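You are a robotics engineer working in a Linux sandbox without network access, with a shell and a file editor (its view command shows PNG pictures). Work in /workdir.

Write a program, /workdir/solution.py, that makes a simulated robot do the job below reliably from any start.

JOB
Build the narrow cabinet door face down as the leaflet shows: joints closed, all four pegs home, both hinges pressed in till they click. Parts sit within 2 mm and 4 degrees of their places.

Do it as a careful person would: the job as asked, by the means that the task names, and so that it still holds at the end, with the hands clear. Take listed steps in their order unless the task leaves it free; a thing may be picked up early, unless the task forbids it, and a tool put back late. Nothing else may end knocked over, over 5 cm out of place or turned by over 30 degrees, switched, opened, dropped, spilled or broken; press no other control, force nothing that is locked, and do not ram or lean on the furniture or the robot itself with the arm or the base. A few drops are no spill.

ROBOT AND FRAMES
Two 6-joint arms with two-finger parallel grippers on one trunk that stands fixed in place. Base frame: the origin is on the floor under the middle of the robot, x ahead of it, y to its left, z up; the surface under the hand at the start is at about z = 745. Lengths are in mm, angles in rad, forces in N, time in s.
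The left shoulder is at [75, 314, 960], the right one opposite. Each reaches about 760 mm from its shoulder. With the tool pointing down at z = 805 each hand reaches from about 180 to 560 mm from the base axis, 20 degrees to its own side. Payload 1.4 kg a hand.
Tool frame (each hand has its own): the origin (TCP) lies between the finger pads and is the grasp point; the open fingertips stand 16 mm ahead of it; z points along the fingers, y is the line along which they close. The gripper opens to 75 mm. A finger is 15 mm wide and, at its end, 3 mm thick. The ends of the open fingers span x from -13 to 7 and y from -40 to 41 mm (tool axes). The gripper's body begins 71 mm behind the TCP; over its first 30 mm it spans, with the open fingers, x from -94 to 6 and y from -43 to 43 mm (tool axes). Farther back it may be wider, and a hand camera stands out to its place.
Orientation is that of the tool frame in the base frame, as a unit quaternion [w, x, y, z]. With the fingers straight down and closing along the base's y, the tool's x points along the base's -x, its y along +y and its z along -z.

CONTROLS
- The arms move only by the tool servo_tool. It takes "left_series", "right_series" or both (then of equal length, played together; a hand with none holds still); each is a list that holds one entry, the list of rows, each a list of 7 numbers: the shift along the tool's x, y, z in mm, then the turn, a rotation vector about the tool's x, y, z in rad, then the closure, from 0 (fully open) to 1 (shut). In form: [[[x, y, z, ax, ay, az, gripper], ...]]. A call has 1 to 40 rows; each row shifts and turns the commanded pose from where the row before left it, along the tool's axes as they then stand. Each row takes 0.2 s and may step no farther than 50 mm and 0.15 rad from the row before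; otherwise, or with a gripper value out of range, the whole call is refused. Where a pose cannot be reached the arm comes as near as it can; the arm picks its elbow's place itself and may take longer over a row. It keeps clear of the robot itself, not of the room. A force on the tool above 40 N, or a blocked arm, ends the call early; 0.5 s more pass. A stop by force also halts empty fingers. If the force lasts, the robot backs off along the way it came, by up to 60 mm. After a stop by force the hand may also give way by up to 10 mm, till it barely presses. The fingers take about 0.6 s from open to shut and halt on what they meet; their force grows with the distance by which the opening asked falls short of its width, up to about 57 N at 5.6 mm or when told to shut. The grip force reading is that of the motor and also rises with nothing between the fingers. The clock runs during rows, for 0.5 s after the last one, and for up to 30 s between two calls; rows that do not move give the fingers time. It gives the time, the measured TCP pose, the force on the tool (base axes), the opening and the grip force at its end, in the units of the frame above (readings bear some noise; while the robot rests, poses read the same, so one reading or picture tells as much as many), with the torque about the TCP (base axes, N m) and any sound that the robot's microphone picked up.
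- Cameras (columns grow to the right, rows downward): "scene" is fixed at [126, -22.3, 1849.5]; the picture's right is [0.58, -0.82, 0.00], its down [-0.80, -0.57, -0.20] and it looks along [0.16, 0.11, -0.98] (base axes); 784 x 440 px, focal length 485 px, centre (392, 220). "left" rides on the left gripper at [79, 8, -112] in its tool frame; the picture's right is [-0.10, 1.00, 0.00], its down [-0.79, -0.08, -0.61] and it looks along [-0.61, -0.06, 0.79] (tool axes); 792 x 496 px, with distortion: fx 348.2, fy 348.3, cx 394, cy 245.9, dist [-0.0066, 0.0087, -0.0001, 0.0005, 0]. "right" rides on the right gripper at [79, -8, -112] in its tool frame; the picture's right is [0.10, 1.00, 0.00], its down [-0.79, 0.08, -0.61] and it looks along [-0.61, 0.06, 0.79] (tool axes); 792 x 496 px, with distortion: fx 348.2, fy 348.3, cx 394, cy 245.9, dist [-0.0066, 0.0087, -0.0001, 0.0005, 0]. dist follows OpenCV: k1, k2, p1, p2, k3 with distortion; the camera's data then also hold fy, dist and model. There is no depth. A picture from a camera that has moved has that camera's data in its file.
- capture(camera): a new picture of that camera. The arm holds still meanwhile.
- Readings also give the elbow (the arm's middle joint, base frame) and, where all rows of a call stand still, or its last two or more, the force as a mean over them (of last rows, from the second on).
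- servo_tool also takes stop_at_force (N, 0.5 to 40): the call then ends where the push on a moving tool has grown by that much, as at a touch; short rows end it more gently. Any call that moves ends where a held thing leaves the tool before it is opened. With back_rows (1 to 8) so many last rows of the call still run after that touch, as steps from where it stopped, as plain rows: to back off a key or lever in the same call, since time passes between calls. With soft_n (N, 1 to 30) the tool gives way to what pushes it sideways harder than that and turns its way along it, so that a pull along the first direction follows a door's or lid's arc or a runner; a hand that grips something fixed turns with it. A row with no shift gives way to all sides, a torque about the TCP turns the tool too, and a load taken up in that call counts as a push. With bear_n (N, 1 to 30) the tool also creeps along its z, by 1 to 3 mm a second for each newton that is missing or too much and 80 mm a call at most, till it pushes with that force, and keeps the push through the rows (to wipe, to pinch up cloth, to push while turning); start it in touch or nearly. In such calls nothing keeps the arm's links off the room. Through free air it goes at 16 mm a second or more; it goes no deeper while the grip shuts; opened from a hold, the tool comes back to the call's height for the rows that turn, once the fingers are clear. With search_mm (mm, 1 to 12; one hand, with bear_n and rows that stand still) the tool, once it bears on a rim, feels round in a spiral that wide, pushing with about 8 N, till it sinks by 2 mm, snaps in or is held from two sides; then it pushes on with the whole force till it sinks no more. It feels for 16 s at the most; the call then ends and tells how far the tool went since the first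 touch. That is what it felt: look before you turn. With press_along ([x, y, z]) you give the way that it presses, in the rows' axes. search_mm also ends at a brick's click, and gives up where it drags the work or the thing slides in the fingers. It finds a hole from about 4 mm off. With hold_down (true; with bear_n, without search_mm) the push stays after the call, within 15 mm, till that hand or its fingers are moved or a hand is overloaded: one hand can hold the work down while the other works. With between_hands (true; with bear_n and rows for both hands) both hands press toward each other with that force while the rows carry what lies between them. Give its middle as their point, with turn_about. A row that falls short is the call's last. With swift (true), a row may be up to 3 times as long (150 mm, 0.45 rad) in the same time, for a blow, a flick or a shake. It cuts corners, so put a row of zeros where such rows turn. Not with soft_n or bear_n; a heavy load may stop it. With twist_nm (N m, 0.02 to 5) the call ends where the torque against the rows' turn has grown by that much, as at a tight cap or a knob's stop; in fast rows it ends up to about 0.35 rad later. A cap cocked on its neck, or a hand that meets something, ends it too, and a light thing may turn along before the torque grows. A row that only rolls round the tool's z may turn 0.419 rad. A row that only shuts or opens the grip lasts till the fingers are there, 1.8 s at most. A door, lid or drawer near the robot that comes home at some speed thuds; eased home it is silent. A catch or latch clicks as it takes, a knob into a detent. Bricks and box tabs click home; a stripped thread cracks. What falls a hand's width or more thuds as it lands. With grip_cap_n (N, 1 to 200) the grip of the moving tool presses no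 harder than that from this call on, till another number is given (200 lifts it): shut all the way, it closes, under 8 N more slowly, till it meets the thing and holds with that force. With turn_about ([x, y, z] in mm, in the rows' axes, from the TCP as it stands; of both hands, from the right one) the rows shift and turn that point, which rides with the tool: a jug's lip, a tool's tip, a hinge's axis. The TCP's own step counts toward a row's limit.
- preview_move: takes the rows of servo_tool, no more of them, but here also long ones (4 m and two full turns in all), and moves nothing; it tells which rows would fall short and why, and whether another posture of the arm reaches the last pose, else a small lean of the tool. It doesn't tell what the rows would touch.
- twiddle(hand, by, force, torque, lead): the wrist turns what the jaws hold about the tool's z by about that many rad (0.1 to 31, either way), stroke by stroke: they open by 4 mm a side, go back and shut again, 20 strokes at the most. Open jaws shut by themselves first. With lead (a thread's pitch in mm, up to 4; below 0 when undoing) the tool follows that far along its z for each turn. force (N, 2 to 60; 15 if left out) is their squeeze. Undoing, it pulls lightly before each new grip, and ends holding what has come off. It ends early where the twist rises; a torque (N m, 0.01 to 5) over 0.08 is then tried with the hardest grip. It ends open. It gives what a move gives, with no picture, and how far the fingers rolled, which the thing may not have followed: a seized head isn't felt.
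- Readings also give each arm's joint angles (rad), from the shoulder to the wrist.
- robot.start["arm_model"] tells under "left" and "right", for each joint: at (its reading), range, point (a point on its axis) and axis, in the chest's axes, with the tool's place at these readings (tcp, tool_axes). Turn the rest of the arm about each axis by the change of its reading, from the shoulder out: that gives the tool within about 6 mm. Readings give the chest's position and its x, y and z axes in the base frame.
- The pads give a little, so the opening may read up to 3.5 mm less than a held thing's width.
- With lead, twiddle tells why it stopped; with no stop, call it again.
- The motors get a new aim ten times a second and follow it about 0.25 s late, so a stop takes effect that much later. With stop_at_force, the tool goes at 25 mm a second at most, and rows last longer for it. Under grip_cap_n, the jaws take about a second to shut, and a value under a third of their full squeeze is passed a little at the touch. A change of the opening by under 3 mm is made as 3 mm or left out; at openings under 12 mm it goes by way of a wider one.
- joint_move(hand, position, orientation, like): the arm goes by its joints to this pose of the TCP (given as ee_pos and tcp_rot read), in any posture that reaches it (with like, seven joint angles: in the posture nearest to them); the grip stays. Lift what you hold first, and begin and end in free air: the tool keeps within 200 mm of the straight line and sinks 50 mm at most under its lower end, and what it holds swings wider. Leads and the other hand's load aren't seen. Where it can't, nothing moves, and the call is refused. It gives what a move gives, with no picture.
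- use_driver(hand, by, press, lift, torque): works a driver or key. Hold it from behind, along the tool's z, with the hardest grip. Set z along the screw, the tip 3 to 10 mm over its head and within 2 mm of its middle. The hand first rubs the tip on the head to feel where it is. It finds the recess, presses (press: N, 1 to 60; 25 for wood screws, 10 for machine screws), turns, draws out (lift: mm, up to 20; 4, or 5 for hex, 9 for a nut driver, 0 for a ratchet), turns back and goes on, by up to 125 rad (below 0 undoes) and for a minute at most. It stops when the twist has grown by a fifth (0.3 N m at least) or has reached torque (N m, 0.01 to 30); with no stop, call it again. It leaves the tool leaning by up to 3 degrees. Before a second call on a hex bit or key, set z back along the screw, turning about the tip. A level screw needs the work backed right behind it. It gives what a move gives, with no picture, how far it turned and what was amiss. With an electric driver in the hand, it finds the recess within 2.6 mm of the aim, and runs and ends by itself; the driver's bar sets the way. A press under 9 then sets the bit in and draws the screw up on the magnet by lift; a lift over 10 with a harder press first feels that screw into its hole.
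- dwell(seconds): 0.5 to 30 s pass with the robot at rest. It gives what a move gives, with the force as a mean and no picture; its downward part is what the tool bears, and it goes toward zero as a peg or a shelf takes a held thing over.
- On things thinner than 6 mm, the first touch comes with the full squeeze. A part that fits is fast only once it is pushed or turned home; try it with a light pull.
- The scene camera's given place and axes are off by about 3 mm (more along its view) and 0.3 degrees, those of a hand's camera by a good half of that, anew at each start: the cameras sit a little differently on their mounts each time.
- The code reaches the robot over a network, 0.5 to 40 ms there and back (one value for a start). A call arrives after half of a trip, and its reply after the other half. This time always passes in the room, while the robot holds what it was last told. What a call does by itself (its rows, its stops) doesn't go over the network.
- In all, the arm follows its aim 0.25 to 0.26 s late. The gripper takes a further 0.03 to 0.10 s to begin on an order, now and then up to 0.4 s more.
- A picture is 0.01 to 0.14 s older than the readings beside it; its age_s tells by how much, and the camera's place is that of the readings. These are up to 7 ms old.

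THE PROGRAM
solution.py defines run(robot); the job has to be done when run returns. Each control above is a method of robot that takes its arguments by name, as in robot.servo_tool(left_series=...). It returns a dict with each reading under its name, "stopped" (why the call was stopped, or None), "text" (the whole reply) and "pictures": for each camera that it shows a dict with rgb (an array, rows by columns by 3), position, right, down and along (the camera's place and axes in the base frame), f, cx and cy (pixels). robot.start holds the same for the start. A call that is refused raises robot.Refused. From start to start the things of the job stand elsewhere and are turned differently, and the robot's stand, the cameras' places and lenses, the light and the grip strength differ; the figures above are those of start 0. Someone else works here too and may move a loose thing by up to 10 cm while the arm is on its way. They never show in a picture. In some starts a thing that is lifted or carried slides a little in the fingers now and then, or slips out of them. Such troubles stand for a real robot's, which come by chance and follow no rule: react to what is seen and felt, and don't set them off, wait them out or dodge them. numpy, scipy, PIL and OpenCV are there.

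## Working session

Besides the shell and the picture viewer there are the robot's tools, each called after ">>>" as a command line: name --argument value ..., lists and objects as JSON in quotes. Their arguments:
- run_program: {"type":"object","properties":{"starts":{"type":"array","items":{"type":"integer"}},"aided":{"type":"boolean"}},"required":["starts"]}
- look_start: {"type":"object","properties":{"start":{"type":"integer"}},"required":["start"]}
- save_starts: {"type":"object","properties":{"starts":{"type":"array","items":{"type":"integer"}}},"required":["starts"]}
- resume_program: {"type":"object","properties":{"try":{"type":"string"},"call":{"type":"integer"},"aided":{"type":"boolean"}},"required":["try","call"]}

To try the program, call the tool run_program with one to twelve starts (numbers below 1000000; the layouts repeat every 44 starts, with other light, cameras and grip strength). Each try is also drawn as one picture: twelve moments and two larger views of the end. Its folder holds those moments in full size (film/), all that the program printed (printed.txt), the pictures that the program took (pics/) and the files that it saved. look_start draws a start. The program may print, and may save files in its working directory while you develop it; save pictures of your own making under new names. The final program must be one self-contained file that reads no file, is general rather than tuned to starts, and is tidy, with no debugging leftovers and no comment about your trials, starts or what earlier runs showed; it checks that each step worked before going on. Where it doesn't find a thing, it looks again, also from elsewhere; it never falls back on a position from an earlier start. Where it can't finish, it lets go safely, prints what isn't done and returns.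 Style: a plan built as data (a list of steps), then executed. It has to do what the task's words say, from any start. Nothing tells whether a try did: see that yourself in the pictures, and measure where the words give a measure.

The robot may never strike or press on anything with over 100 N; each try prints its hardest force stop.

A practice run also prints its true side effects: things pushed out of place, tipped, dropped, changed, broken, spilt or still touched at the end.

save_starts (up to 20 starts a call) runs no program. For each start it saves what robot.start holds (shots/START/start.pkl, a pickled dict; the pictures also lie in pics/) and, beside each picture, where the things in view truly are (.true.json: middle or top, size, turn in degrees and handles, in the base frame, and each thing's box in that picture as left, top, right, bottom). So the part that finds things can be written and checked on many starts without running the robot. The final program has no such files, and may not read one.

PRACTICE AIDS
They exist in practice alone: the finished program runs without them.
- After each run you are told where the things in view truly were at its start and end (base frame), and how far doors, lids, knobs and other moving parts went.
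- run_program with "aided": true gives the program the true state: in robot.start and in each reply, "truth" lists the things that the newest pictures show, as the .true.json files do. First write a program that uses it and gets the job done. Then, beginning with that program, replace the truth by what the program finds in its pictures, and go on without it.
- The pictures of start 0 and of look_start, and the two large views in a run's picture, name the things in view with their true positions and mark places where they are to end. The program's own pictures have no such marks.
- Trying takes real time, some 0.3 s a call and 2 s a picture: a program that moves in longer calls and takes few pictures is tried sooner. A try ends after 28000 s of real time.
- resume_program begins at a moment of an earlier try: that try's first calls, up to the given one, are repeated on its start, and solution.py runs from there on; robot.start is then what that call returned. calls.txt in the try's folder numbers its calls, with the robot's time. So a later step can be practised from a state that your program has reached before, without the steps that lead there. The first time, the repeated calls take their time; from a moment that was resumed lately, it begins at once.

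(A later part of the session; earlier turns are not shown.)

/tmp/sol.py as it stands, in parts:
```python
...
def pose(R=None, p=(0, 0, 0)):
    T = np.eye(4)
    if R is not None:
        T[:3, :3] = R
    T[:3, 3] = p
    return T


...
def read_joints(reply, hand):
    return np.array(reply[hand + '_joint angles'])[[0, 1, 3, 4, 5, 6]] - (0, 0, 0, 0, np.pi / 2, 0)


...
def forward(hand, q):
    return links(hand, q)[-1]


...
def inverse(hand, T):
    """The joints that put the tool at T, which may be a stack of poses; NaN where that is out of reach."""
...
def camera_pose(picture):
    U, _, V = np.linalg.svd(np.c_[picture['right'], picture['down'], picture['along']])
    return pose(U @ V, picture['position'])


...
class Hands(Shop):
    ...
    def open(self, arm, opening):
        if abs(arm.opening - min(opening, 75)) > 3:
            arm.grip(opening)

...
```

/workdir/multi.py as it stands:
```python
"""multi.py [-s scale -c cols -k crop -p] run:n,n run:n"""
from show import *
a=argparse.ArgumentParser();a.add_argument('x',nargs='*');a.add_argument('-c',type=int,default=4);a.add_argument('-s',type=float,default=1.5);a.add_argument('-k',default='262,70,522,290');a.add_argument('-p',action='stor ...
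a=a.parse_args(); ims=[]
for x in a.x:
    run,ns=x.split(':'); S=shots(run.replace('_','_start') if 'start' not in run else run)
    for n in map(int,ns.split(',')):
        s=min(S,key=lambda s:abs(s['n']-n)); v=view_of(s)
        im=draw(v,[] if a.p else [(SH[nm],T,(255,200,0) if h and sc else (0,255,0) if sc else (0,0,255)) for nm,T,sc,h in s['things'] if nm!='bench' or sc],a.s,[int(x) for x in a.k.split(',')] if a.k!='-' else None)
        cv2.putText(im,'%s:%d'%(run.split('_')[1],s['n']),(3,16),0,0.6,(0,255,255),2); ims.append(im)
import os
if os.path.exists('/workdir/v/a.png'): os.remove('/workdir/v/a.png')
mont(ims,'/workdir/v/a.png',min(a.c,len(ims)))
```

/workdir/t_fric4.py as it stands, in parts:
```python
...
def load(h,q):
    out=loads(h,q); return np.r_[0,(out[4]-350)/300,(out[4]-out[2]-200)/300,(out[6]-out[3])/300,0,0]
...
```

View /workdir/v/a.png

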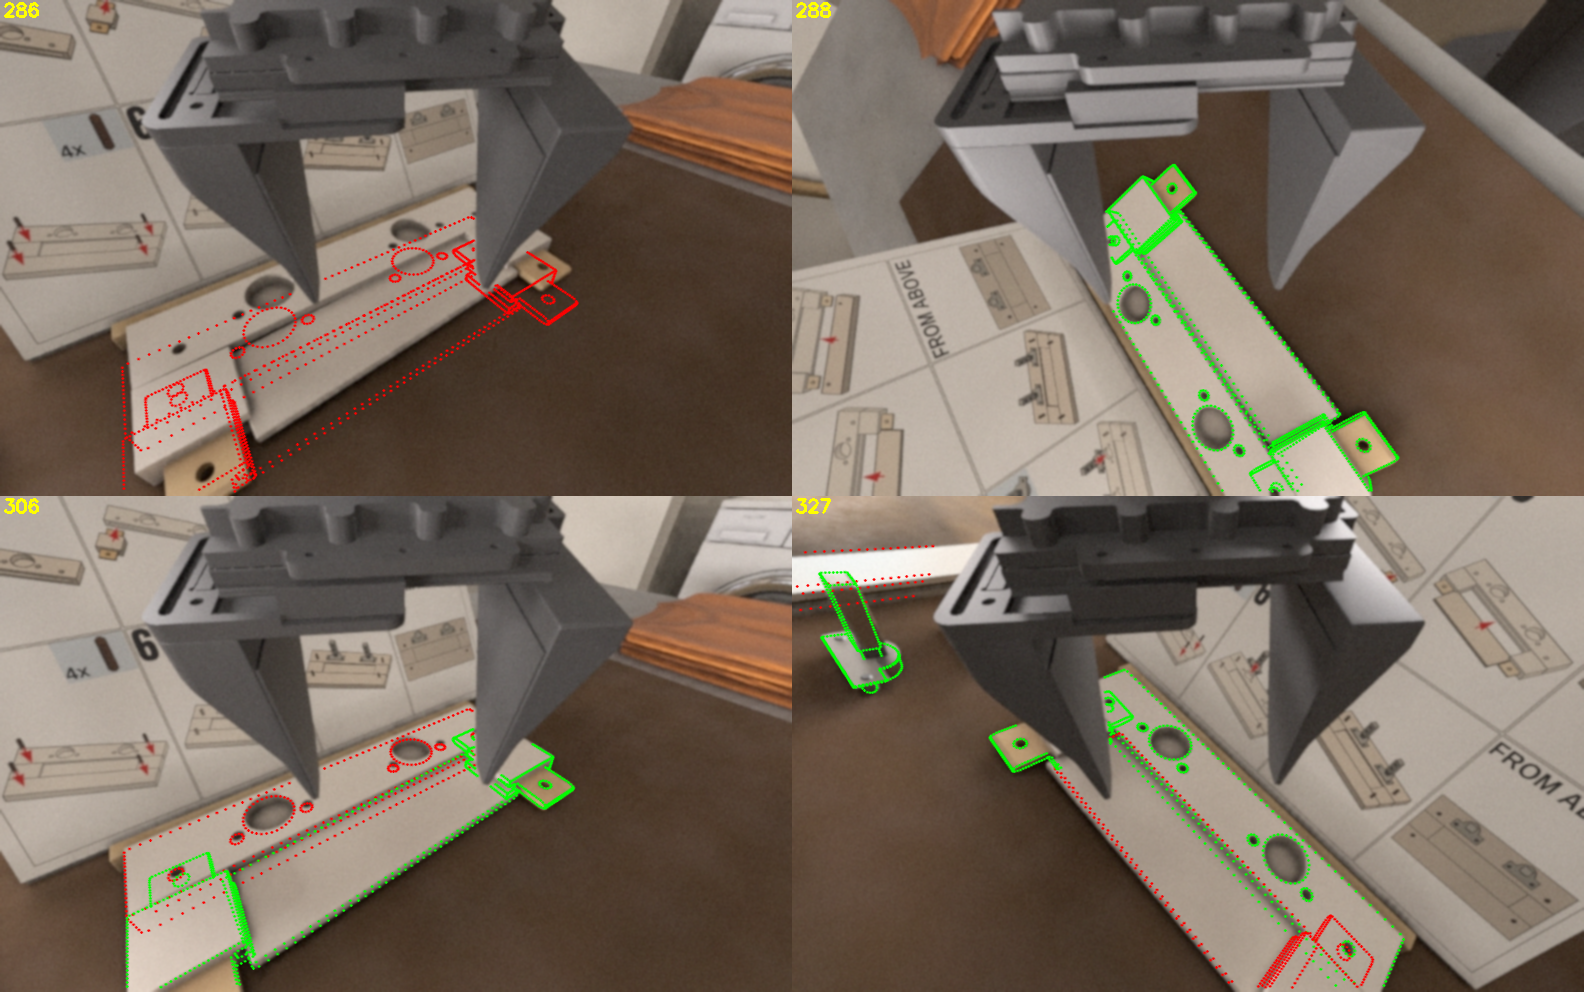

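```bash
cd /workdir; cat tr.py; python3 tr.py 032_17 278 308; cat jl.py; python3 jl.py 032_17 278 290 l
```

```text
import sys,pickle,numpy as np
np.set_printoptions(precision=0,suppress=True,linewidth=220,formatter={'float':lambda x:'%4.0f'%x})
run=sys.argv[1].replace('_','_start'); a,b=map(int,sys.argv[2:4]); last=None
L=pickle.load(open(f'/workdir/runs/{run}/log.pkl','rb')); tm={n:r['time'] for n,_,r in L['log']}
for e in L['trace']:
    if a<=e['n']<=b: print(e['n'],e['hand'][0],''.join('0+-'[int(w)] for w in e['way']),'daim',1000*(e['aim']-last['aim'])[1:5],'mv',1000*(e['q']-e['before'])[1:5],'lead',1000*(e['aim']-e['strain']-e['q'])[1:5],'q2 %.2f'%e['q'][2],'dt %.1f'%(tm[e['n']]-tm[last['n']]),e['in_step'])
    last=e
278 l -+---- daim [   6  -10  -35  -37] mv [   6   -7    0   -9] lead [  30  -19  -30  -11] q2 1.50 dt 1.4 True
279 l -+--++ daim [  -4  -13  -30   41] mv [   3   -9  -13   11] lead [  30  -16  -16   12] q2 1.49 dt 1.5 True
280 l ++-+-- daim [  14  -17   55  -48] mv [   9  -19   14   -6] lead [  31  -17   17  -19] q2 1.48 dt 1.5 True
281 l -+-+-0 daim [   9   -8   10   -3] mv [   3   -4    4   -7] lead [  34  -23   17  -13] q2 1.47 dt 1.3 True
282 l -+-+0+ daim [  10  -19    7    0] mv [  12  -26   14   -1] lead [  32  -16   11  -12] q2 1.45 dt 1.1 True
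283 l +-+-++ daim [ -92   44  -42   34] mv [ -12   18   -7    5] lead [ -38   15  -21   16] q2 1.46 dt 1.7 True
284 l +--+++ daim [ -68  -39  117    1] mv [ -68  -11   84    3] lead [ -38  -14   12   15] q2 1.45 dt 1.7 True
285 l -+-+-- daim [ 390 -947  882 -364] mv [ 328 -944  886 -338] lead [  23  -17    8  -11] q2 0.51 dt 4.4 True
287 l +-+-+- daim [-311  574 -331  729] mv [-248  541 -305  691] lead [ -40   17  -17   26] q2 1.05 dt 5.3 True
289 l --+--+ daim [-103  -82   83 -825] mv [-104  -79   82 -784] lead [ -39   14  -17  -15] q2 0.97 dt 6.6 True
291 l --++++ daim [-856  884  453  172] mv [-878  878  424  138] lead [ -17   20   12   19] q2 1.85 dt 10.0 True
293 r ++-++- daim [1128 -1280 -182   23] mv [1084 -1227 -187   23] lead [  31  -35   22   14] q2 0.62 dt 5.6 True
295 r --++-+ daim [-1124 1275  186  -58] mv [-1077 1224  201  -31] lead [ -16   15    7  -13] q2 1.85 dt 10.4 True
297 l +++-++ daim [ 935 -367 -1146  324] mv [ 902 -366 -1111  297] lead [  19   12  -15   13] q2 1.48 dt 6.7 True
299 l -++-00 daim [  57   27  -84    0] mv [  53   24  -81    0] lead [  23   14  -18   13] q2 1.51 dt 1.9 True
300 l 0+00-0 daim [   2   -1    1  -35] mv [   0    7   -7   -3] lead [  26    6  -10  -18] q2 1.51 dt 1.1 True
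301 l -+-+-- daim [  12  -54   42   -2] mv [  12  -30   14   -7] lead [  25  -18   18  -13] q2 1.49 dt 1.3 True
302 l -+-++- daim [  16  -30   12   31] mv [  14  -33   14    3] lead [  27  -15   16   15] q2 1.45 dt 1.3 True
303 l +-+-++ daim [ -78   47  -44    0] mv [  -9    9   -5    2] lead [ -42   23  -23   13] q2 1.46 dt 1.5 True
304 l +--+++ daim [ -65  -48  116    3] mv [ -72  -11   75    0] lead [ -35  -14   18   16] q2 1.45 dt 1.8 True
305 l -+-+-- daim [ 378 -928  883 -365] mv [ 313 -905  878 -335] lead [  31  -37   23  -14] q2 0.55 dt 4.3 True
307 l +-+-+- daim [-275  507 -301  729] mv [-206  459 -265  693] lead [ -39   11  -12   22] q2 1.00 dt 5.3 True
import sys,pickle,numpy as np
np.set_printoptions(precision=3,suppress=True,linewidth=200)
run=sys.argv[1].replace('_','_start'); a,b=map(int,sys.argv[2:4]); h=sys.argv[4]; h={'l':'left','r':'right'}[h]
for n,name,r in pickle.load(open(f'/workdir/runs/{run}/log.pkl','rb'))['log']:
    if a<=n<=b: print(n,r[h+'_ee_pos'],np.array(r[h+'_joint angles'])[[0,1,3,4,5,6]],np.round(r.get(h+'_mean force',r[h+'_ft_force'])),r[h+'_opening'],(r['stopped'] or '')[:70],r.get('heard',''),[l[:150] for l in r['text'].split('\n') if 'short' in l or 'near' in l])
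278 [506.6, 5.6, 787.4] [0.628 0.84  1.503 0.222 1.857 0.567] [-3.  1.  3.] 69.9   []
279 [513.6, 7.5, 789.4] [0.621 0.843 1.494 0.209 1.868 0.571] [-2.  1.  1.] 69.9   []
280 [512.8, 2.5, 789.2] [0.628 0.852 1.475 0.223 1.862 0.564] [-3.  2.  2.] 69.9   []
281 [514.4, 5.8, 788.4] [0.62  0.855 1.471 0.227 1.855 0.557] [-4.  1.  3.] 69.9   []
282 [518.8, 5.4, 788.7] [0.614 0.867 1.445 0.241 1.854 0.559] [-3.  1.  3.] 69.9   []
283 [515.1, 4.0, 790.9] [0.621 0.855 1.463 0.234 1.859 0.56 ] [ 2. -2. -1.] 69.9   []
284 [511.0, 6.3, 820.7] [0.625 0.787 1.452 0.318 1.862 0.562] [ 0.  0. -2.] 69.9   []
285 [520.4, 22.9, 881.4] [0.524 1.115 0.508 1.204 1.524 0.052] [-3.  2. -0.] 69.9   []
287 [491.8, -10.2, 926.4] [ 0.874  0.867  1.049  0.899  2.215 -1.187] [ 2. -3.  0.] 69.9   []
289 [551.9, 93.7, 938.8] [ 0.422  0.763  0.97   0.981  1.431 -0.993] [ 3. -1.  0.] 69.9   []
```

```bash
cd /workdir; cat > t_cap.py <<'EOF'
from show import *
np.set_printoptions(precision=2,suppress=True,linewidth=200)
for run in sys.argv[1:]:
    L=pickle.load(open(f'/workdir/runs/{run}/log.pkl','rb')); st=L['start']
    mount={h:inv(forward(h,read_joints(st,h)))@camera_pose(st['pictures'][h]) for h in SIDE}
    d=[]
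    for s in L['shots']:
        g=gap(forward(s['arm'],s['q'])@mount[s['arm']],camera_pose(s['pic']))
        d.append(np.r_[np.linalg.norm(g[:3]),1000*np.linalg.norm(g[3:])])
        if d[-1][0]>1.2 or d[-1][1]>4: print(run,s['n'],s['arm'],d[-1],'q2',s['q'][2],s['pic'].get('age_s'))
    print(run,np.median(d,0),len(d))
EOF
python3 t_cap.py 032_start17 032_start0 032_start38 032_start41 | tail -50
```

```text
032_start38 847 right [1.47 0.82] q2 1.41 0.032
032_start38 858 right [1.73 1.68] q2 1.433 0.036
032_start38 870 right [1.49 1.15] q2 1.44 0.024
032_start38 873 right [1.34 1.85] q2 1.401 0.035
032_start38 [0.77 1.76] 137
032_start41 10 right [0.99 4.89] q2 1.632 0.046
032_start41 12 right [1.21 3.1 ] q2 1.623 0.019
032_start41 45 right [1.97 4.77] q2 1.909 0.051
032_start41 52 right [1.12 4.13] q2 2.133 0.033
032_start41 54 right [0.89 4.25] q2 2.107 0.041
032_start41 123 right [0.42 4.08] q2 2.424 0.022
032_start41 128 right [0.48 4.18] q2 2.47 0.039
032_start41 154 right [1.35 4.55] q2 2.128 0.04
032_start41 160 right [1.36 3.61] q2 2.115 0.031
032_start41 164 right [1.76 4.62] q2 2.101 0.044
032_start41 166 right [1.87 3.59] q2 2.124 0.019
032_start41 169 right [2.1 4.4] q2 2.164 0.028
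032_start41 171 right [1.88 4.11] q2 2.138 0.027
032_start41 181 right [0.71 5.12] q2 1.913 0.031
032_start41 207 right [1.62 3.83] q2 1.988 0.036
032_start41 210 right [1.41 2.97] q2 2.002 0.041
032_start41 212 right [1.63 4.13] q2 1.969 0.036
032_start41 214 right [1.34 3.23] q2 1.632 0.045
032_start41 219 right [1.48 2.96] q2 1.641 0.035
032_start41 238 right [1.66 4.58] q2 1.457 0.024
032_start41 293 right [1.43 4.01] q2 2.264 0.019
032_start41 316 right [1.58 2.67] q2 2.306 0.041
032_start41 323 right [1.   4.12] q2 2.334 0.019
032_start41 325 right [1.31 3.65] q2 2.302 0.021
032_start41 329 right [1.49 4.2 ] q2 2.313 0.033
032_start41 335 right [1.48 4.61] q2 2.299 0.023
032_start41 339 right [1.53 3.36] q2 2.265 0.041
032_start41 341 right [1.5  4.02] q2 2.297 0.049
032_start41 345 right [1.08 4.13] q2 2.321 0.032
032_start41 351 right [1.55 2.85] q2 2.307 0.046
032_start41 365 right [1.35 3.21] q2 2.334 0.022
032_start41 371 right [1.34 3.8 ] q2 2.332 0.027
032_start41 381 right [1.32 1.88] q2 2.302 0.038
032_start41 386 right [1.26 2.04] q2 2.342 0.048
032_start41 388 right [1.16 4.88] q2 2.313 0.051
032_start41 392 right [1.38 2.61] q2 2.323 0.043
032_start41 400 right [1.5  3.45] q2 2.304 0.021
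032_start41 404 right [1.47 3.77] q2 2.297 0.029
032_start41 406 right [1.32 2.99] q2 2.325 0.043
032_start41 411 right [1.29 2.49] q2 2.314 0.041
032_start41 432 right [0.97 4.16] q2 2.318 0.047
032_start41 447 right [1.25 2.88] q2 2.33 0.027
032_start41 452 right [1.67 4.83] q2 2.325 0.048
032_start41 456 right [1.36 2.59] q2 2.34 0.031
032_start41 [0.98 2.94] 120
```

```bash
cd /workdir; cat > t_cap.py <<'EOF'
from show import *
np.set_printoptions(precision=2,suppress=True,linewidth=200)
run=sys.argv[1]; a,b=map(int,sys.argv[2:4])
L=pickle.load(open(f'/workdir/runs/{run}/log.pkl','rb')); st=L['start']
mount={h:inv(forward(h,read_joints(st,h)))@camera_pose(st['pictures'][h]) for h in SIDE}
log={n:r for n,_,r in L['log']}
for s in L['shots']:
  if a<=s['n']<=b:
    h=s['arm']; r=log[max(n for n in log if n<s['n'])]
    g=gap(forward(h,s['q'])@mount[h],camera_pose(s['pic']))
    qc=inverse(h,camera_pose(s['pic'])@inv(mount[h]))
    w,x,y,z=r[h+'_tcp_rot']; T=pose(Rotation.from_quat([x,y,z,w]).as_matrix(),r[h+'_ee_pos'])
    print(s['n'],h[0],'cam-fk',g*(1,1,1,1e3,1e3,1e3),'dq',1000*(qc-s['q']),'ee-fk',gap(forward(h,s['q']),T)*(1,1,1,1e3,1e3,1e3),'q2',s['q'][2])
print({k:v for k,v in s['pic'].items() if k!='rgb'}); print(r['text'])
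EOF
python3 t_cap.py 032_start17 230 330
```

```text
231 l cam-fk [-0.11  0.6  -0.12  0.11  0.93 -1.23] dq [-0.72 -1.36  2.86 -0.15 -1.42 -1.59] ee-fk [-0.15  0.38 -0.33  1.    0.95  0.99] q2 1.414
234 l cam-fk [ 0.17  0.43 -0.06 -0.46  1.06 -1.38] dq [-1.   -0.61  1.06  0.63 -2.04 -1.78] ee-fk [-0.11  0.02 -0.37  0.14  1.7   1.03] q2 1.429
236 l cam-fk [ 0.11  0.54  0.24 -1.12  0.72 -1.39] dq [-1.12 -2.09  2.37  0.1  -2.29 -1.8 ] ee-fk [ 0.11  0.12  0.14 -1.1   0.37 -0.12] q2 1.407
238 l cam-fk [-0.19  0.58  0.19 -1.25  1.84 -0.38] dq [-1.29 -1.48  1.37  1.71 -2.38 -1.11] ee-fk [ 0.19  0.02  0.29 -1.27 -0.61  0.64] q2 1.215
242 l cam-fk [-0.06  0.49  0.17 -1.54  0.78 -0.59] dq [-1.19 -1.71  1.96  0.33 -2.21 -1.29] ee-fk [ 0.13 -0.15 -0.01 -2.28  0.55  0.93] q2 1.251
258 l cam-fk [ 0.34  0.7  -0.11 -0.86 -0.52 -0.35] dq [-1.59 -0.62  1.39 -0.7  -1.16 -1.89] ee-fk [ 0.54  0.35 -0.17 -0.15  0.04  0.37] q2 0.915
261 l cam-fk [ 0.55 -0.09  0.23  2.11 -1.56 -1.09] dq [ 0.2   1.13 -3.45  1.71  1.74 -2.26] ee-fk [ 0.31 -0.25  0.12 -1.25 -0.32 -0.46] q2 1.573
286 l cam-fk [ 0.14  0.45  0.31 -1.31  0.32  0.76] dq [-1.23 -1.42  1.41 -0.36 -1.37 -0.05] ee-fk [ 0.2   0.46 -0.11 -0.56  1.32  0.57] q2 0.508
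288 l cam-fk [ 0.14  0.63  0.08  2.52  3.81 -1.76] dq [-0.84 -2.53  4.13  1.25 -2.07 -2.56] ee-fk [-0.36 -0.23  0.11  2.01  0.44 -1.26] q2 1.049
290 l cam-fk [ 0.2   0.38 -0.08  0.04  0.07 -1.69] dq [-0.78 -0.64  1.39 -0.35 -1.02 -2.27] ee-fk [ 0.06 -0.08  0.17  1.75 -0.79 -0.14] q2 0.97
294 r cam-fk [-1.02 -0.3  -0.01  3.3   0.81 -1.99] dq [-0.26 -9.26 16.17 -7.88 -2.46  2.72] ee-fk [ 0.12 -0.54 -0.1   0.86  0.08 -0.48] q2 0.623
298 l cam-fk [ 0.46 -0.25  0.24  0.27 -1.87 -1.54] dq [ 0.35  0.62 -2.41 -0.07  0.46 -1.81] ee-fk [ 0.2  -0.48  0.33 -0.57  0.92 -0.11] q2 1.484
306 l cam-fk [ 0.25  0.16  0.61  0.82 -0.33 -0.06] dq [-0.34  3.27 -8.78  5.66  0.7  -0.65] ee-fk [ 0.18  0.35 -0.07 -0.65 -1.35 -0.06] q2 0.545
308 l cam-fk [ 0.47  0.71  0.03  1.53  2.59 -0.06] dq [-1.6  -0.84  1.23  1.51 -1.47 -1.56] ee-fk [ 0.25  0.08 -0.26 -0.54 -0.96  1.45] q2 1.004
310 l cam-fk [-0.1  -0.18 -0.21  0.79  2.76 -1.43] dq [ 0.42  1.51 -1.99  3.43 -0.8  -0.75] ee-fk [-0.32 -0.45 -0.35 -0.04 -0.47  0.  ] q2 0.983
314 r cam-fk [-1.06 -0.3  -0.21  2.98  0.72 -1.07] dq [ -0.02 -10.73  19.86 -10.03  -2.4    1.95] ee-fk [-0.02 -0.63 -0.19 -1.74  0.73 -0.85] q2 0.616
318 l cam-fk [ 0.42  0.18  0.48  1.13 -0.74 -1.06] dq [-0.38  0.02 -2.27  1.74  0.34 -2.04] ee-fk [ 0.08 -0.14  0.21 -0.77 -1.19 -2.52] q2 1.463
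327 l cam-fk [ 0.75  0.45  0.56  1.8  -0.04  0.6 ] dq [ -1.27   4.1  -10.73   7.48   1.36  -1.16] ee-fk [ 0.01  0.28  0.17 -0.15 -0.57  0.57] q2 0.777
329 l cam-fk [ 0.39  0.24  0.04  0.92 -0.56  0.48] dq [-0.72  2.74 -5.62  2.89  0.95 -0.56] ee-fk [ 0.24  0.32 -0.42  0.04  1.22  1.12] q2 0.504
{'position': array([ 473.5, -142.7, 1016.8]), 'right': array([-0.92,  0.31, -0.23]), 'down': array([0.03, 0.65, 0.76]), 'along': array([ 0.39,  0.7 , -0.6 ]), 'f': 348.2, 'cx': 394.0, 'cy': 245.9, 'fy': 348.3, 'dist': array([-0.01,  0.01, -0.  ,  0.  ,  0.  ]), 'model': 'radial', 'age_s': 0.04}
time: 643.0
left_ee_pos: [489.3, 0.8, 925.0]
left_tcp_rot: [0.147, 0.071, 0.985, -0.051]
left_ft_force: [-1.2, 1.8, -0.8]
left_mean force: [-2.47, 1.7, -0.77]
left_moment: [-0.04, 0.02, 0.0]
left_opening: 69.9
left_finger_force: 0.0
left_joint angles: [0.592, 1.025, 0.0, 0.504, 1.304, 1.628, 0.438]
left_elbow: [264.0, 163.0, 1097.0]
right_ee_pos: [254.4, -335.5, 1001.9]
right_tcp_rot: [0.0, 0.002, 1.0, 0.002]
right_ft_force: [0.1, -0.4, 0.2]
right_mean force: [0.35, -0.02, 0.31]
right_moment: [0.0, 0.01, -0.03]
right_opening: 69.3
right_finger_force: 0.1
right_joint angles: [-0.152, -0.113, 0.0, 1.847, 1.412, 1.567, -0.148]
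right_elbow: [50.1, -298.2, 1222.0]
left joints allow a turn about the tool's z of: [2.443, -1.571]
chest position: [0.1, -0.1, 960.0]
chest axes: [[1.0, 0.0, 0.0], [0.0, 1.0, 0.0], [0.0, 0.0, 1.0]]
stops so far: 1
```

```bash
cd /workdir; python3 show.py 032_start17 286 306 -c 2 -p -s 2 -k 0,100,400,450; python3 - <<'EOF'
from show import *
np.set_printoptions(precision=3,suppress=True,linewidth=200)
L=pickle.load(open('/workdir/runs/032_start17/log.pkl','rb'))
for s in L['shots']:
    if s['n'] in (286,306,329): print(s['n'],s['q'],s['effort'],s['pic']['age_s'],s['pic']['position'],s['pic']['along'],s['camera'][:3,3],s['camera'][:3,2])
for n,_,r in L['log']:
    if n in (285,305): print(r['text'])
EOF
```

```text
286 [ 0.524  1.115  0.508  1.204 -0.047  0.052] [[-0.921  0.969 -0.925  0.825 -0.905 -0.936]
 [ 0.     0.     0.     0.     0.     0.   ]] 0.049 [429.7  85.9 964.2] [ 0.683 -0.467 -0.562] [428.116  97.882 964.179] [ 0.659 -0.433 -0.615]
306 [ 0.525  1.098  0.545  1.178 -0.047  0.056] [[-0.923  1.    -1.     1.    -0.979 -1.   ]
 [ 0.     0.002 -0.009  0.004  0.    -0.   ]] 0.031 [429.2  84.9 963.1] [ 0.686 -0.467 -0.557] [427.157  97.398 962.162] [ 0.661 -0.432 -0.614]
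329 [0.592 1.025 0.504 1.304 0.057 0.438] [[ 0.937  0.892  0.133  0.685  0.969 -0.941]
 [ 0.     0.    -0.     0.     0.     0.   ]] 0.027 [ 384.2   32.3 1008.5] [ 0.791 -0.229 -0.567] [ 382.794   46.155 1006.332] [ 0.773 -0.19  -0.605]
time: 519.8
left_ee_pos: [520.4, 22.9, 881.4]
left_tcp_rot: [0.143, 0.234, 0.959, -0.067]
left_ft_force: [-2.5, 1.8, -0.5]
left_mean force: [-3.24, 1.69, -0.49]
left_moment: [0.01, -0.01, 0.02]
left_opening: 69.9
left_finger_force: 0.0
left_joint angles: [0.524, 1.115, 0.0, 0.508, 1.204, 1.524, 0.052]
left_elbow: [282.9, 171.8, 1076.0]
right_ee_pos: [255.9, -336.3, 1001.3]
right_tcp_rot: [0.004, 0.002, 1.0, -0.003]
right_ft_force: [0.4, -1.2, -1.3]
right_mean force: [-0.31, -0.03, 0.11]
right_moment: [0.0, 0.01, 0.01]
right_opening: 69.3
right_finger_force: 0.0
right_joint angles: [-0.148, -0.119, 0.0, 1.85, 1.4, 1.574, -0.145]
right_elbow: [49.1, -298.0, 1222.0]
left joints allow a turn about the tool's z of: [2.094, -2.094]
chest position: [0.1, -0.1, 960.0]
chest axes: [[1.0, 0.0, 0.0], [0.0, 1.0, 0.0], [0.0, 0.0, 1.0]]
stops so far: 1
time: 577.6
left_ee_pos: [520.3, 22.0, 880.7]
left_tcp_rot: [0.147, 0.233, 0.959, -0.068]
left_ft_force: [-2.5, 1.6, -0.6]
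left_mean force: [-3.22, 1.68, -0.59]
left_moment: [-0.01, -0.03, 0.02]
left_opening: 69.9
left_finger_force: 0.1
left_joint angles: [0.525, 1.098, 0.0, 0.545, 1.178, 1.524, 0.056]
left_elbow: [281.1, 172.0, 1080.1]
right_ee_pos: [254.3, -334.2, 1001.6]
right_tcp_rot: [-0.002, 0.002, 1.0, 0.002]
right_ft_force: [0.6, -0.4, 1.0]
right_mean force: [-0.05, -0.27, 0.15]
right_moment: [-0.04, 0.0, -0.02]
right_opening: 69.3
right_finger_force: 0.0
right_joint angles: [-0.145, -0.112, 0.0, 1.847, 1.412, 1.567, -0.141]
right_elbow: [51.0, -299.0, 1221.9]
left joints allow a turn about the tool's z of: [2.094, -2.094]
chest position: [0.1, -0.1, 960.0]
chest axes: [[1.0, 0.0, 0.0], [0.0, 1.0, 0.0], [0.0, 0.0, 1.0]]
stops so far: 1
```

View /workdir/v/a.png

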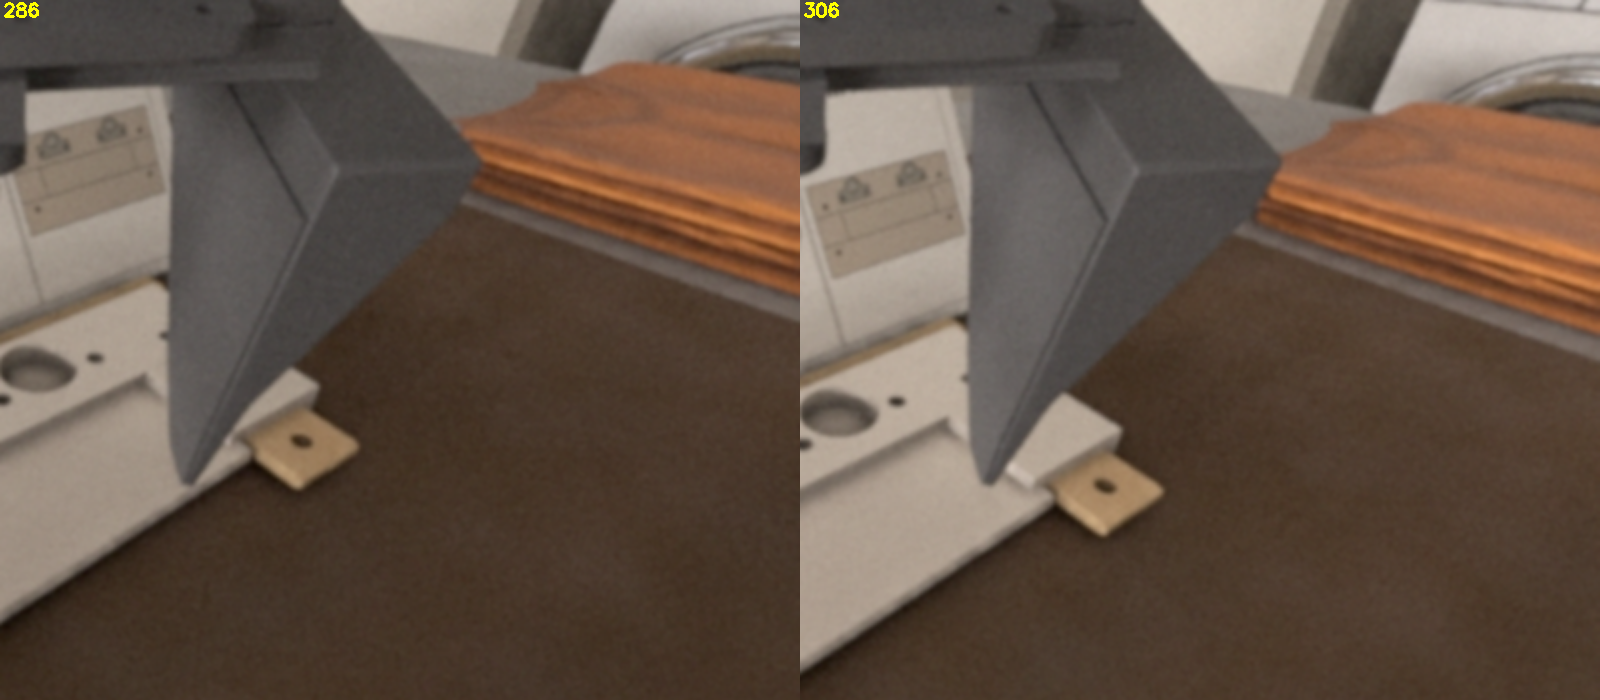

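```bash
cd /workdir; cat > t_cap.py <<'EOF'
from show import *
import glob,os
np.set_printoptions(precision=1,suppress=True,linewidth=200)
for d in sorted(glob.glob('/workdir/runs/03[012]_*')+glob.glob('/workdir/runs/02[6789]_*')):
    if not os.path.exists(d+'/log.pkl'): continue
    L=pickle.load(open(d+'/log.pkl','rb')); st=L['start']
    for h in SIDE:
        S=[s for s in L['shots'] if s['arm']==h and s['things']]
        good=[s for s in S if any(sc and sc>0.65 and not hh and n in('bored stile','plain stile','bench','panel') for n,T,sc,hh in s['things'])]
        if len(good)<12: continue
        def feat(s): q=s['q']; return np.r_[1,q,np.sin(q[1]+q[2]+q[3]),np.cos(q[0]),np.sin(q[5]),np.cos(q[5]),s['effort'][0]]
        def err(s):
            C=camera_pose(s['pic']); g=gap(C,s['camera']); a=-SIDE[h]*s['q'][0]
            return 1000*rz(a).T@g[3:]
        tr=[s for s in good if s['q'][2]>0.8]
        if len(tr)<25: continue
        X=np.array([feat(s) for s in tr]); Y=np.array([err(s) for s in tr]); m=X.mean(0); m[0]=0
        W=np.linalg.solve((X-m).T@(X-m)+0.05*np.eye(X.shape[1]),(X-m).T@Y)
        res=Y-(X-m)@W
        out=[(s['n'],round(s['q'][2],2),(err(s)-(feat(s)-m)@W).round().tolist() if any(s is g for g in good) else 'MISS') for s in S if s['q'][2]<0.7]
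        big=[(s['n'],round(s['q'][2],2),r.round().tolist()) for s,r in zip(tr,res) if abs(r).max()>12]
        print(d[-11:],h[0],'rms',res.std(0),'big',big[:4],'low',out[:9])
EOF
python3 t_cap.py | sed 's/np.float64//g; s/\.0,/,/g; s/\.0\]/]/g' | cut -c1-400
```

```text
/028_start0 l rms [1.  1.  1.4] big [] low [(692, (0.66), 'MISS'), (907, (0.66), [1, 4, 0]), (1123, (0.64), [-1, 1, 1])]
/028_start0 r rms [0.7 0.8 2.5] big [(16, (1.23), [-2, -3, 13])] low [(684, (0.57), [0, 2, -10])]
028_start13 l rms [1.  1.2 0.9] big [] low []
028_start13 r rms [0.7 0.7 1.4] big [] low []
028_start17 l rms [1.4 1.7 2.9] big [] low [(22, (0.65), [3, -4, -2]), (585, (0.61), [-0, 3, 3]), (601, (0.69), [-1, 1, 1]), (639, (0.68), [1, 1, -1]), (812, (0.61), [1, 2, -5]), (829, (0.61), [-1, 2, 1]), (835, (0.67), 'MISS'), (896, (0.68), [1, 5, -2]), (979, (0.67), 'MISS')]
028_start17 r rms [1.3 1.1 4.6] big [(8, (1.02), [2, 4, -21]), (12, (1.18), [-0, 1, -15]), (14, (1.51), [-4, 0, -16]), (1114, (1.47), [0, -0, 14])] low [(263, (0.68), [-0, 1, 1]), (605, (0.56), [2, -0, -2]), (1013, (0.61), 'MISS'), (1116, (0.65), 'MISS')]
028_start30 l rms [0.6 0.9 0.9] big [] low []
028_start41 r rms [1.4 0.9 1.1] big [] low []
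/028_start9 l rms [1.  0.7 1. ] big [] low []
/028_start9 r rms [1.  0.8 1.4] big [] low []
030_start22 l rms [1.1 0.9 3.7] big [(584, (2.02), [1, 0, 12])] low []
030_start22 r rms [1.3 1.3 5.3] big [(8, (1.01), [2, -2, 19])] low []
030_start30 l rms [0.6 1.1 0.9] big [] low []
030_start38 r rms [0.5 1.  2.7] big [] low [(91, (0.7), [2, 5, -2]), (94, (0.67), [3, 4, -4])]
/032_start0 l rms [1.1 1.1 1.5] big [] low []
/032_start0 r rms [0.8 0.6 2.7] big [] low []
032_start17 l rms [1.  1.6 1.3] big [] low [(22, (0.69), [-3, -13, 3]), (286, (0.51), 'MISS'), (306, (0.55), [1, 2, 3]), (329, (0.5), [7, -2, 3])]
032_start30 l rms [1.  1.1 0.9] big [] low [(460, (0.4), 'MISS'), (468, (0.36), [1, 5, 1])]
032_start38 l rms [1.2 0.9 1.1] big [] low [(760, (0.65), [-0, -2, -2]), (768, (0.65), 'MISS'), (776, (0.62), [2, -2, -1]), (811, (0.59), [1, 1, -3])]
032_start38 r rms [0.7 1.1 1.4] big [] low [(90, (0.7), [0, -0, 2]), (93, (0.65), [0, 1, 0])]
032_start41 r rms [0.9 0.8 1.1] big [] low []
/032_start9 l rms [1.  1.  1.2] big [] low []
```

```bash
cd /workdir; python3 multi.py 028_0:692 028_17:835,979,1013,1116 032_30:460 032_38:768 032_17:329,306 -s 0.66 -c 3 -k -
```

```text
(no output)
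```

View /workdir/v/a.png

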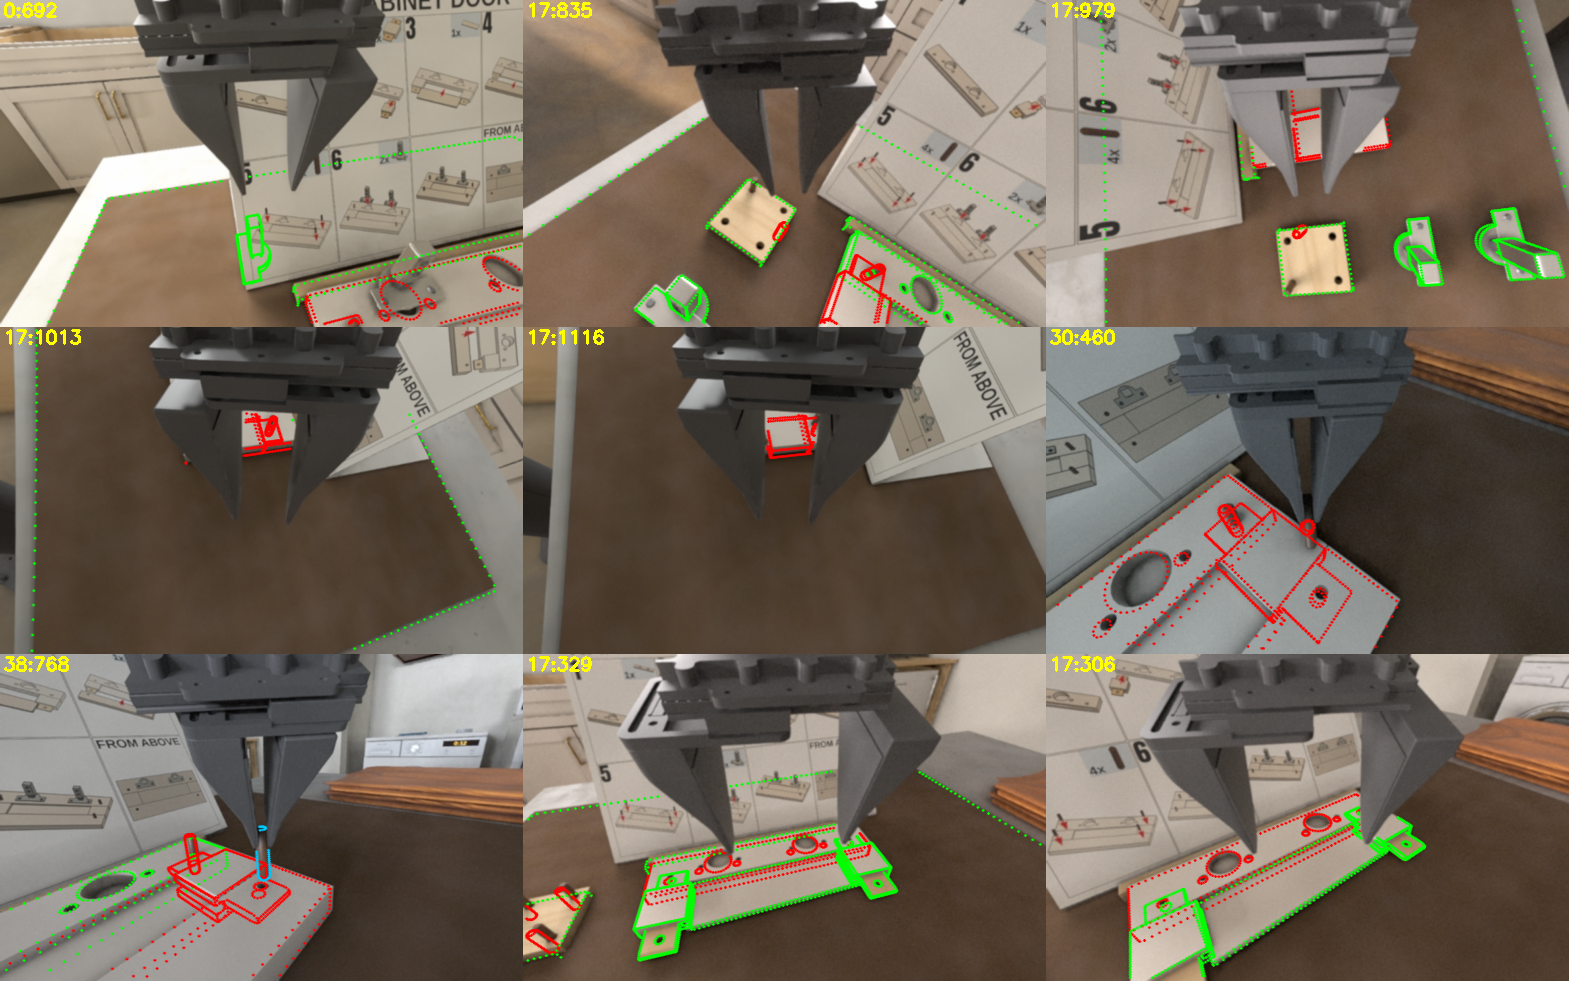

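```bash
cd /workdir; python3 tr.py 032_17 46 57; python3 jl.py 032_17 49 57 l; python3 tr.py 032_17 192 200;  python3 jl.py 032_17 194 200 r; awk -F'[][]' '$2>=95 && $2<=115' runs/032_start17/notes.txt | cut -c1-200
```

```text
47 l -++--- daim [1248 -1023 -366 -373] mv [1203 -1042 -330 -373] lead [  30   -3  -16  -15] q2 0.81 dt 8.3 True
49 l +++--+ daim [  28    8  -47   -2] mv [  35    9  -35    0] lead [  23   -3  -27  -17] q2 0.82 dt 1.7 True
51 l 0++--+ daim [  16   36  -62   -1] mv [  13   18  -70   -2] lead [  25   15  -20  -17] q2 0.84 dt 1.4 True
52 l 00+0+0 daim [   0    9    0   38] mv [   0   20  -10    3] lead [  25    4  -10   18] q2 0.86 dt 1.3 True
53 l 00-++0 daim [  -0  -35   38    2] mv [  -1   -1    8    7] lead [  26  -30   21   13] q2 0.86 dt 1.3 True
54 l 00-+-+ daim [  -1   -3    4  -38] mv [   1  -21   16   -8] lead [  24  -12    8  -17] q2 0.84 dt 1.3 True
55 l 00+-0- daim [   0   37  -39    0] mv [   6   14  -16   -2] lead [  18   11  -14  -14] q2 0.85 dt 1.4 True
56 l 00-+0+ daim [   0  -45   47    0] mv [  -6  -14   13    0] lead [  24  -20   19  -14] q2 0.84 dt 1.3 True
57 l 000000 daim [   0    0   -3    0] mv [   0    0    0    0] lead [  24  -20   16  -14] q2 0.84 dt 1.1 True
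49 [372.5, -131.4, 798.3] [ 0.901  1.121  0.822  1.035  1.196 -1.213] [-2.  3.  0.] 75.0   []
51 [378.2, -139.5, 789.1] [ 0.902  1.134  0.84   0.965  1.194 -1.208] [0. 0. 0.] 75.0   []
52 [376.2, -136.2, 782.8] [ 0.902  1.134  0.86   0.955  1.197 -1.208] [-1.  1.  1.] 75.0   []
53 [376.3, -134.4, 783.9] [ 0.902  1.133  0.859  0.963  1.204 -1.21 ] [-2.  3.  0.] 75.0   []
54 [376.6, -137.4, 789.4] [ 0.902  1.134  0.838  0.979  1.196 -1.206] [-2.  3.  0.] 75.0   []
55 [375.5, -136.8, 783.1] [ 0.902  1.14   0.852  0.963  1.194 -1.215] [ 0. -0.  0.] 75.0   []
56 [376.8, -137.7, 788.6] [ 0.902  1.134  0.838  0.976  1.194 -1.211] [-2.  2. -0.] 75.0   []
57 [376.7, -137.8, 788.5] [ 0.902  1.134  0.838  0.976  1.194 -1.211] [-1.  2.  0.] 75.0   []
192 r +++-00 daim [  21   25  -43    0] mv [  19   15  -35   -2] lead [  28   19  -13  -13] q2 0.93 dt 1.6 True
194 r +++-+0 daim [  19   25  -42   35] mv [  21   26  -45    9] lead [  26   18  -10   13] q2 0.96 dt 1.6 True
195 r +00+++ daim [  -0   -2   30    7] mv [   3    0   14    7] lead [  23   16    7   12] q2 0.96 dt 1.3 True
196 r -00--- daim [   0   -0  -29  -48] mv [   6   -1   -5  -18] lead [  17   16  -18  -18] q2 0.95 dt 1.3 True
197 r 00-+++ daim [   0  -49   37   44] mv [   1  -32   21   14] lead [  16   -1   -2   12] q2 0.92 dt 1.5 True
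198 r 00+--+ daim [   0   34  -26  -35] mv [  -1    9  -12   -5] lead [  17   24  -16  -18] q2 0.93 dt 1.3 True
199 r 00+--- daim [   0    5   -2   -1] mv [   1   -2    1   -2] lead [  16   31  -19  -17] q2 0.93 dt 1.1 True
200 r 000000 daim [   0   -7    2    0] mv [   0    0   -1    0] lead [  16   24  -16  -17] q2 0.93 dt 1.1 True
194 [556.3, -269.1, 773.2] [-0.031  1.112  0.956  1.096  1.557  1.576] [ 0. -0.  1.] 75.0   []
195 [552.8, -269.5, 771.5] [-0.03   1.115  0.956  1.11   1.564  1.58 ] [-1. -0.  0.] 75.0   []
196 [553.2, -270.9, 770.0] [-0.038  1.121  0.955  1.105  1.546  1.571] [-1.  0.  1.] 75.0   []
197 [557.2, -273.6, 775.8] [-0.038  1.122  0.923  1.126  1.56   1.573] [-3.  0.  0.] 75.0   []
198 [558.7, -272.6, 775.0] [-0.038  1.121  0.932  1.114  1.555  1.58 ] [ 1. -0.  1.] 75.0   []
199 [558.4, -272.5, 774.7] [-0.038  1.122  0.93   1.115  1.553  1.578] [-1.  0.  1.] 75.0   []
200 [558.4, -272.6, 774.6] [-0.038  1.122  0.93   1.114  1.553  1.578] [-0. -0.  0.] 75.0   []
[95] shove 21.24 0.00 [21.2  0.9  0.9  0.7 -4.8  1.6] [-0.   -0.01  0.05] [ 2.15 -0.45 -0.15]
[96] shove 19.07 0.00 [19.1 -0.6 -0.9  1.3  2.1 -2.4] [0.   0.14 0.19] [-2.24  1.16  0.96]
[97] shove 16.62 0.00 [16.6  0.3  1.3 -1.  -2.7 -1.5] [0.   0.07 0.09] [ 2.28 -0.47  0.31]
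[98] shove 15.36 0.00 [15.4 -0.2 -0.3  2.1 -0.7 -3. ] [0.   0.14 0.28] [-2.02  0.8   1.18]
[99] shove 12.42 0.00 [12.4  1.4  0.8  0.6 -1.9  1.7] [0.   0.07 0.14] [ 2.72 -0.58  0.37]
[100] shove 11.79 0.00 [11.8 -1.2  0.3  0.1 -5.1 -3.1] [0.   0.3  0.27] [-2.07  1.03  1.97]
[101] shove 7.15 0.00 [7.1 0.2 0.5 0.1 3.5 1.2] [0.   0.15 0.13] [ 3.42 -1.    0.23]
[102] shove 4.49 0.00 [ 4.5  0.3  1.   0.2 -0.5 -0.1] [0.   0.07 0.07] [ 2.41 -0.52  0.09]
[103] shove 4.26 1.00 [  4.3   0.9   1.    2.5 -13.5   3. ] [0.   0.04 0.03] [ 3.46 -0.92  0.08]
[104] shove 3.64 1.00 [ 3.6  0.7  0.  -3.3 -6.9  3.6] [0.   0.17 0.18] [-0.91  1.05  0.67]
[105] shove 4.39 2.35 [ 4.4  0.8  1.7 -4.6 -8.8  5.2] [0.   0.09 0.09] [ 6.51 -0.41 -0.8 ]
[106] shove 3.87 2.35 [ 3.9  1.4  0.9 -0.7 -3.3  4.1] [0.   0.21 0.35] [0.15 1.49 1.36]
[107] shove 3.27 2.35 [ 3.3  0.5 -0.2  0.4 -1.7  2.3] [0.   0.42 0.48] [0.36 1.79 1.67]
[108] shove 4.85 4.17 [  4.9   1.2   1.6  -3.5 -11.7   4.3] [0.   0.21 0.24] [ 6.6  -0.1  -0.73]
[109] SETBACK the left arm was stopped: stopped in row 8 (left hand): the arm was blocked; the commanded pose is now the measured one
[115] STEP left rail 3 1.11
[115] fetch rail left 1.21 True [-48.23 124.22  -0.07] 0.00 grip [-4.69  0.   20.15] [ 0.34  0.   -0.94]
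```

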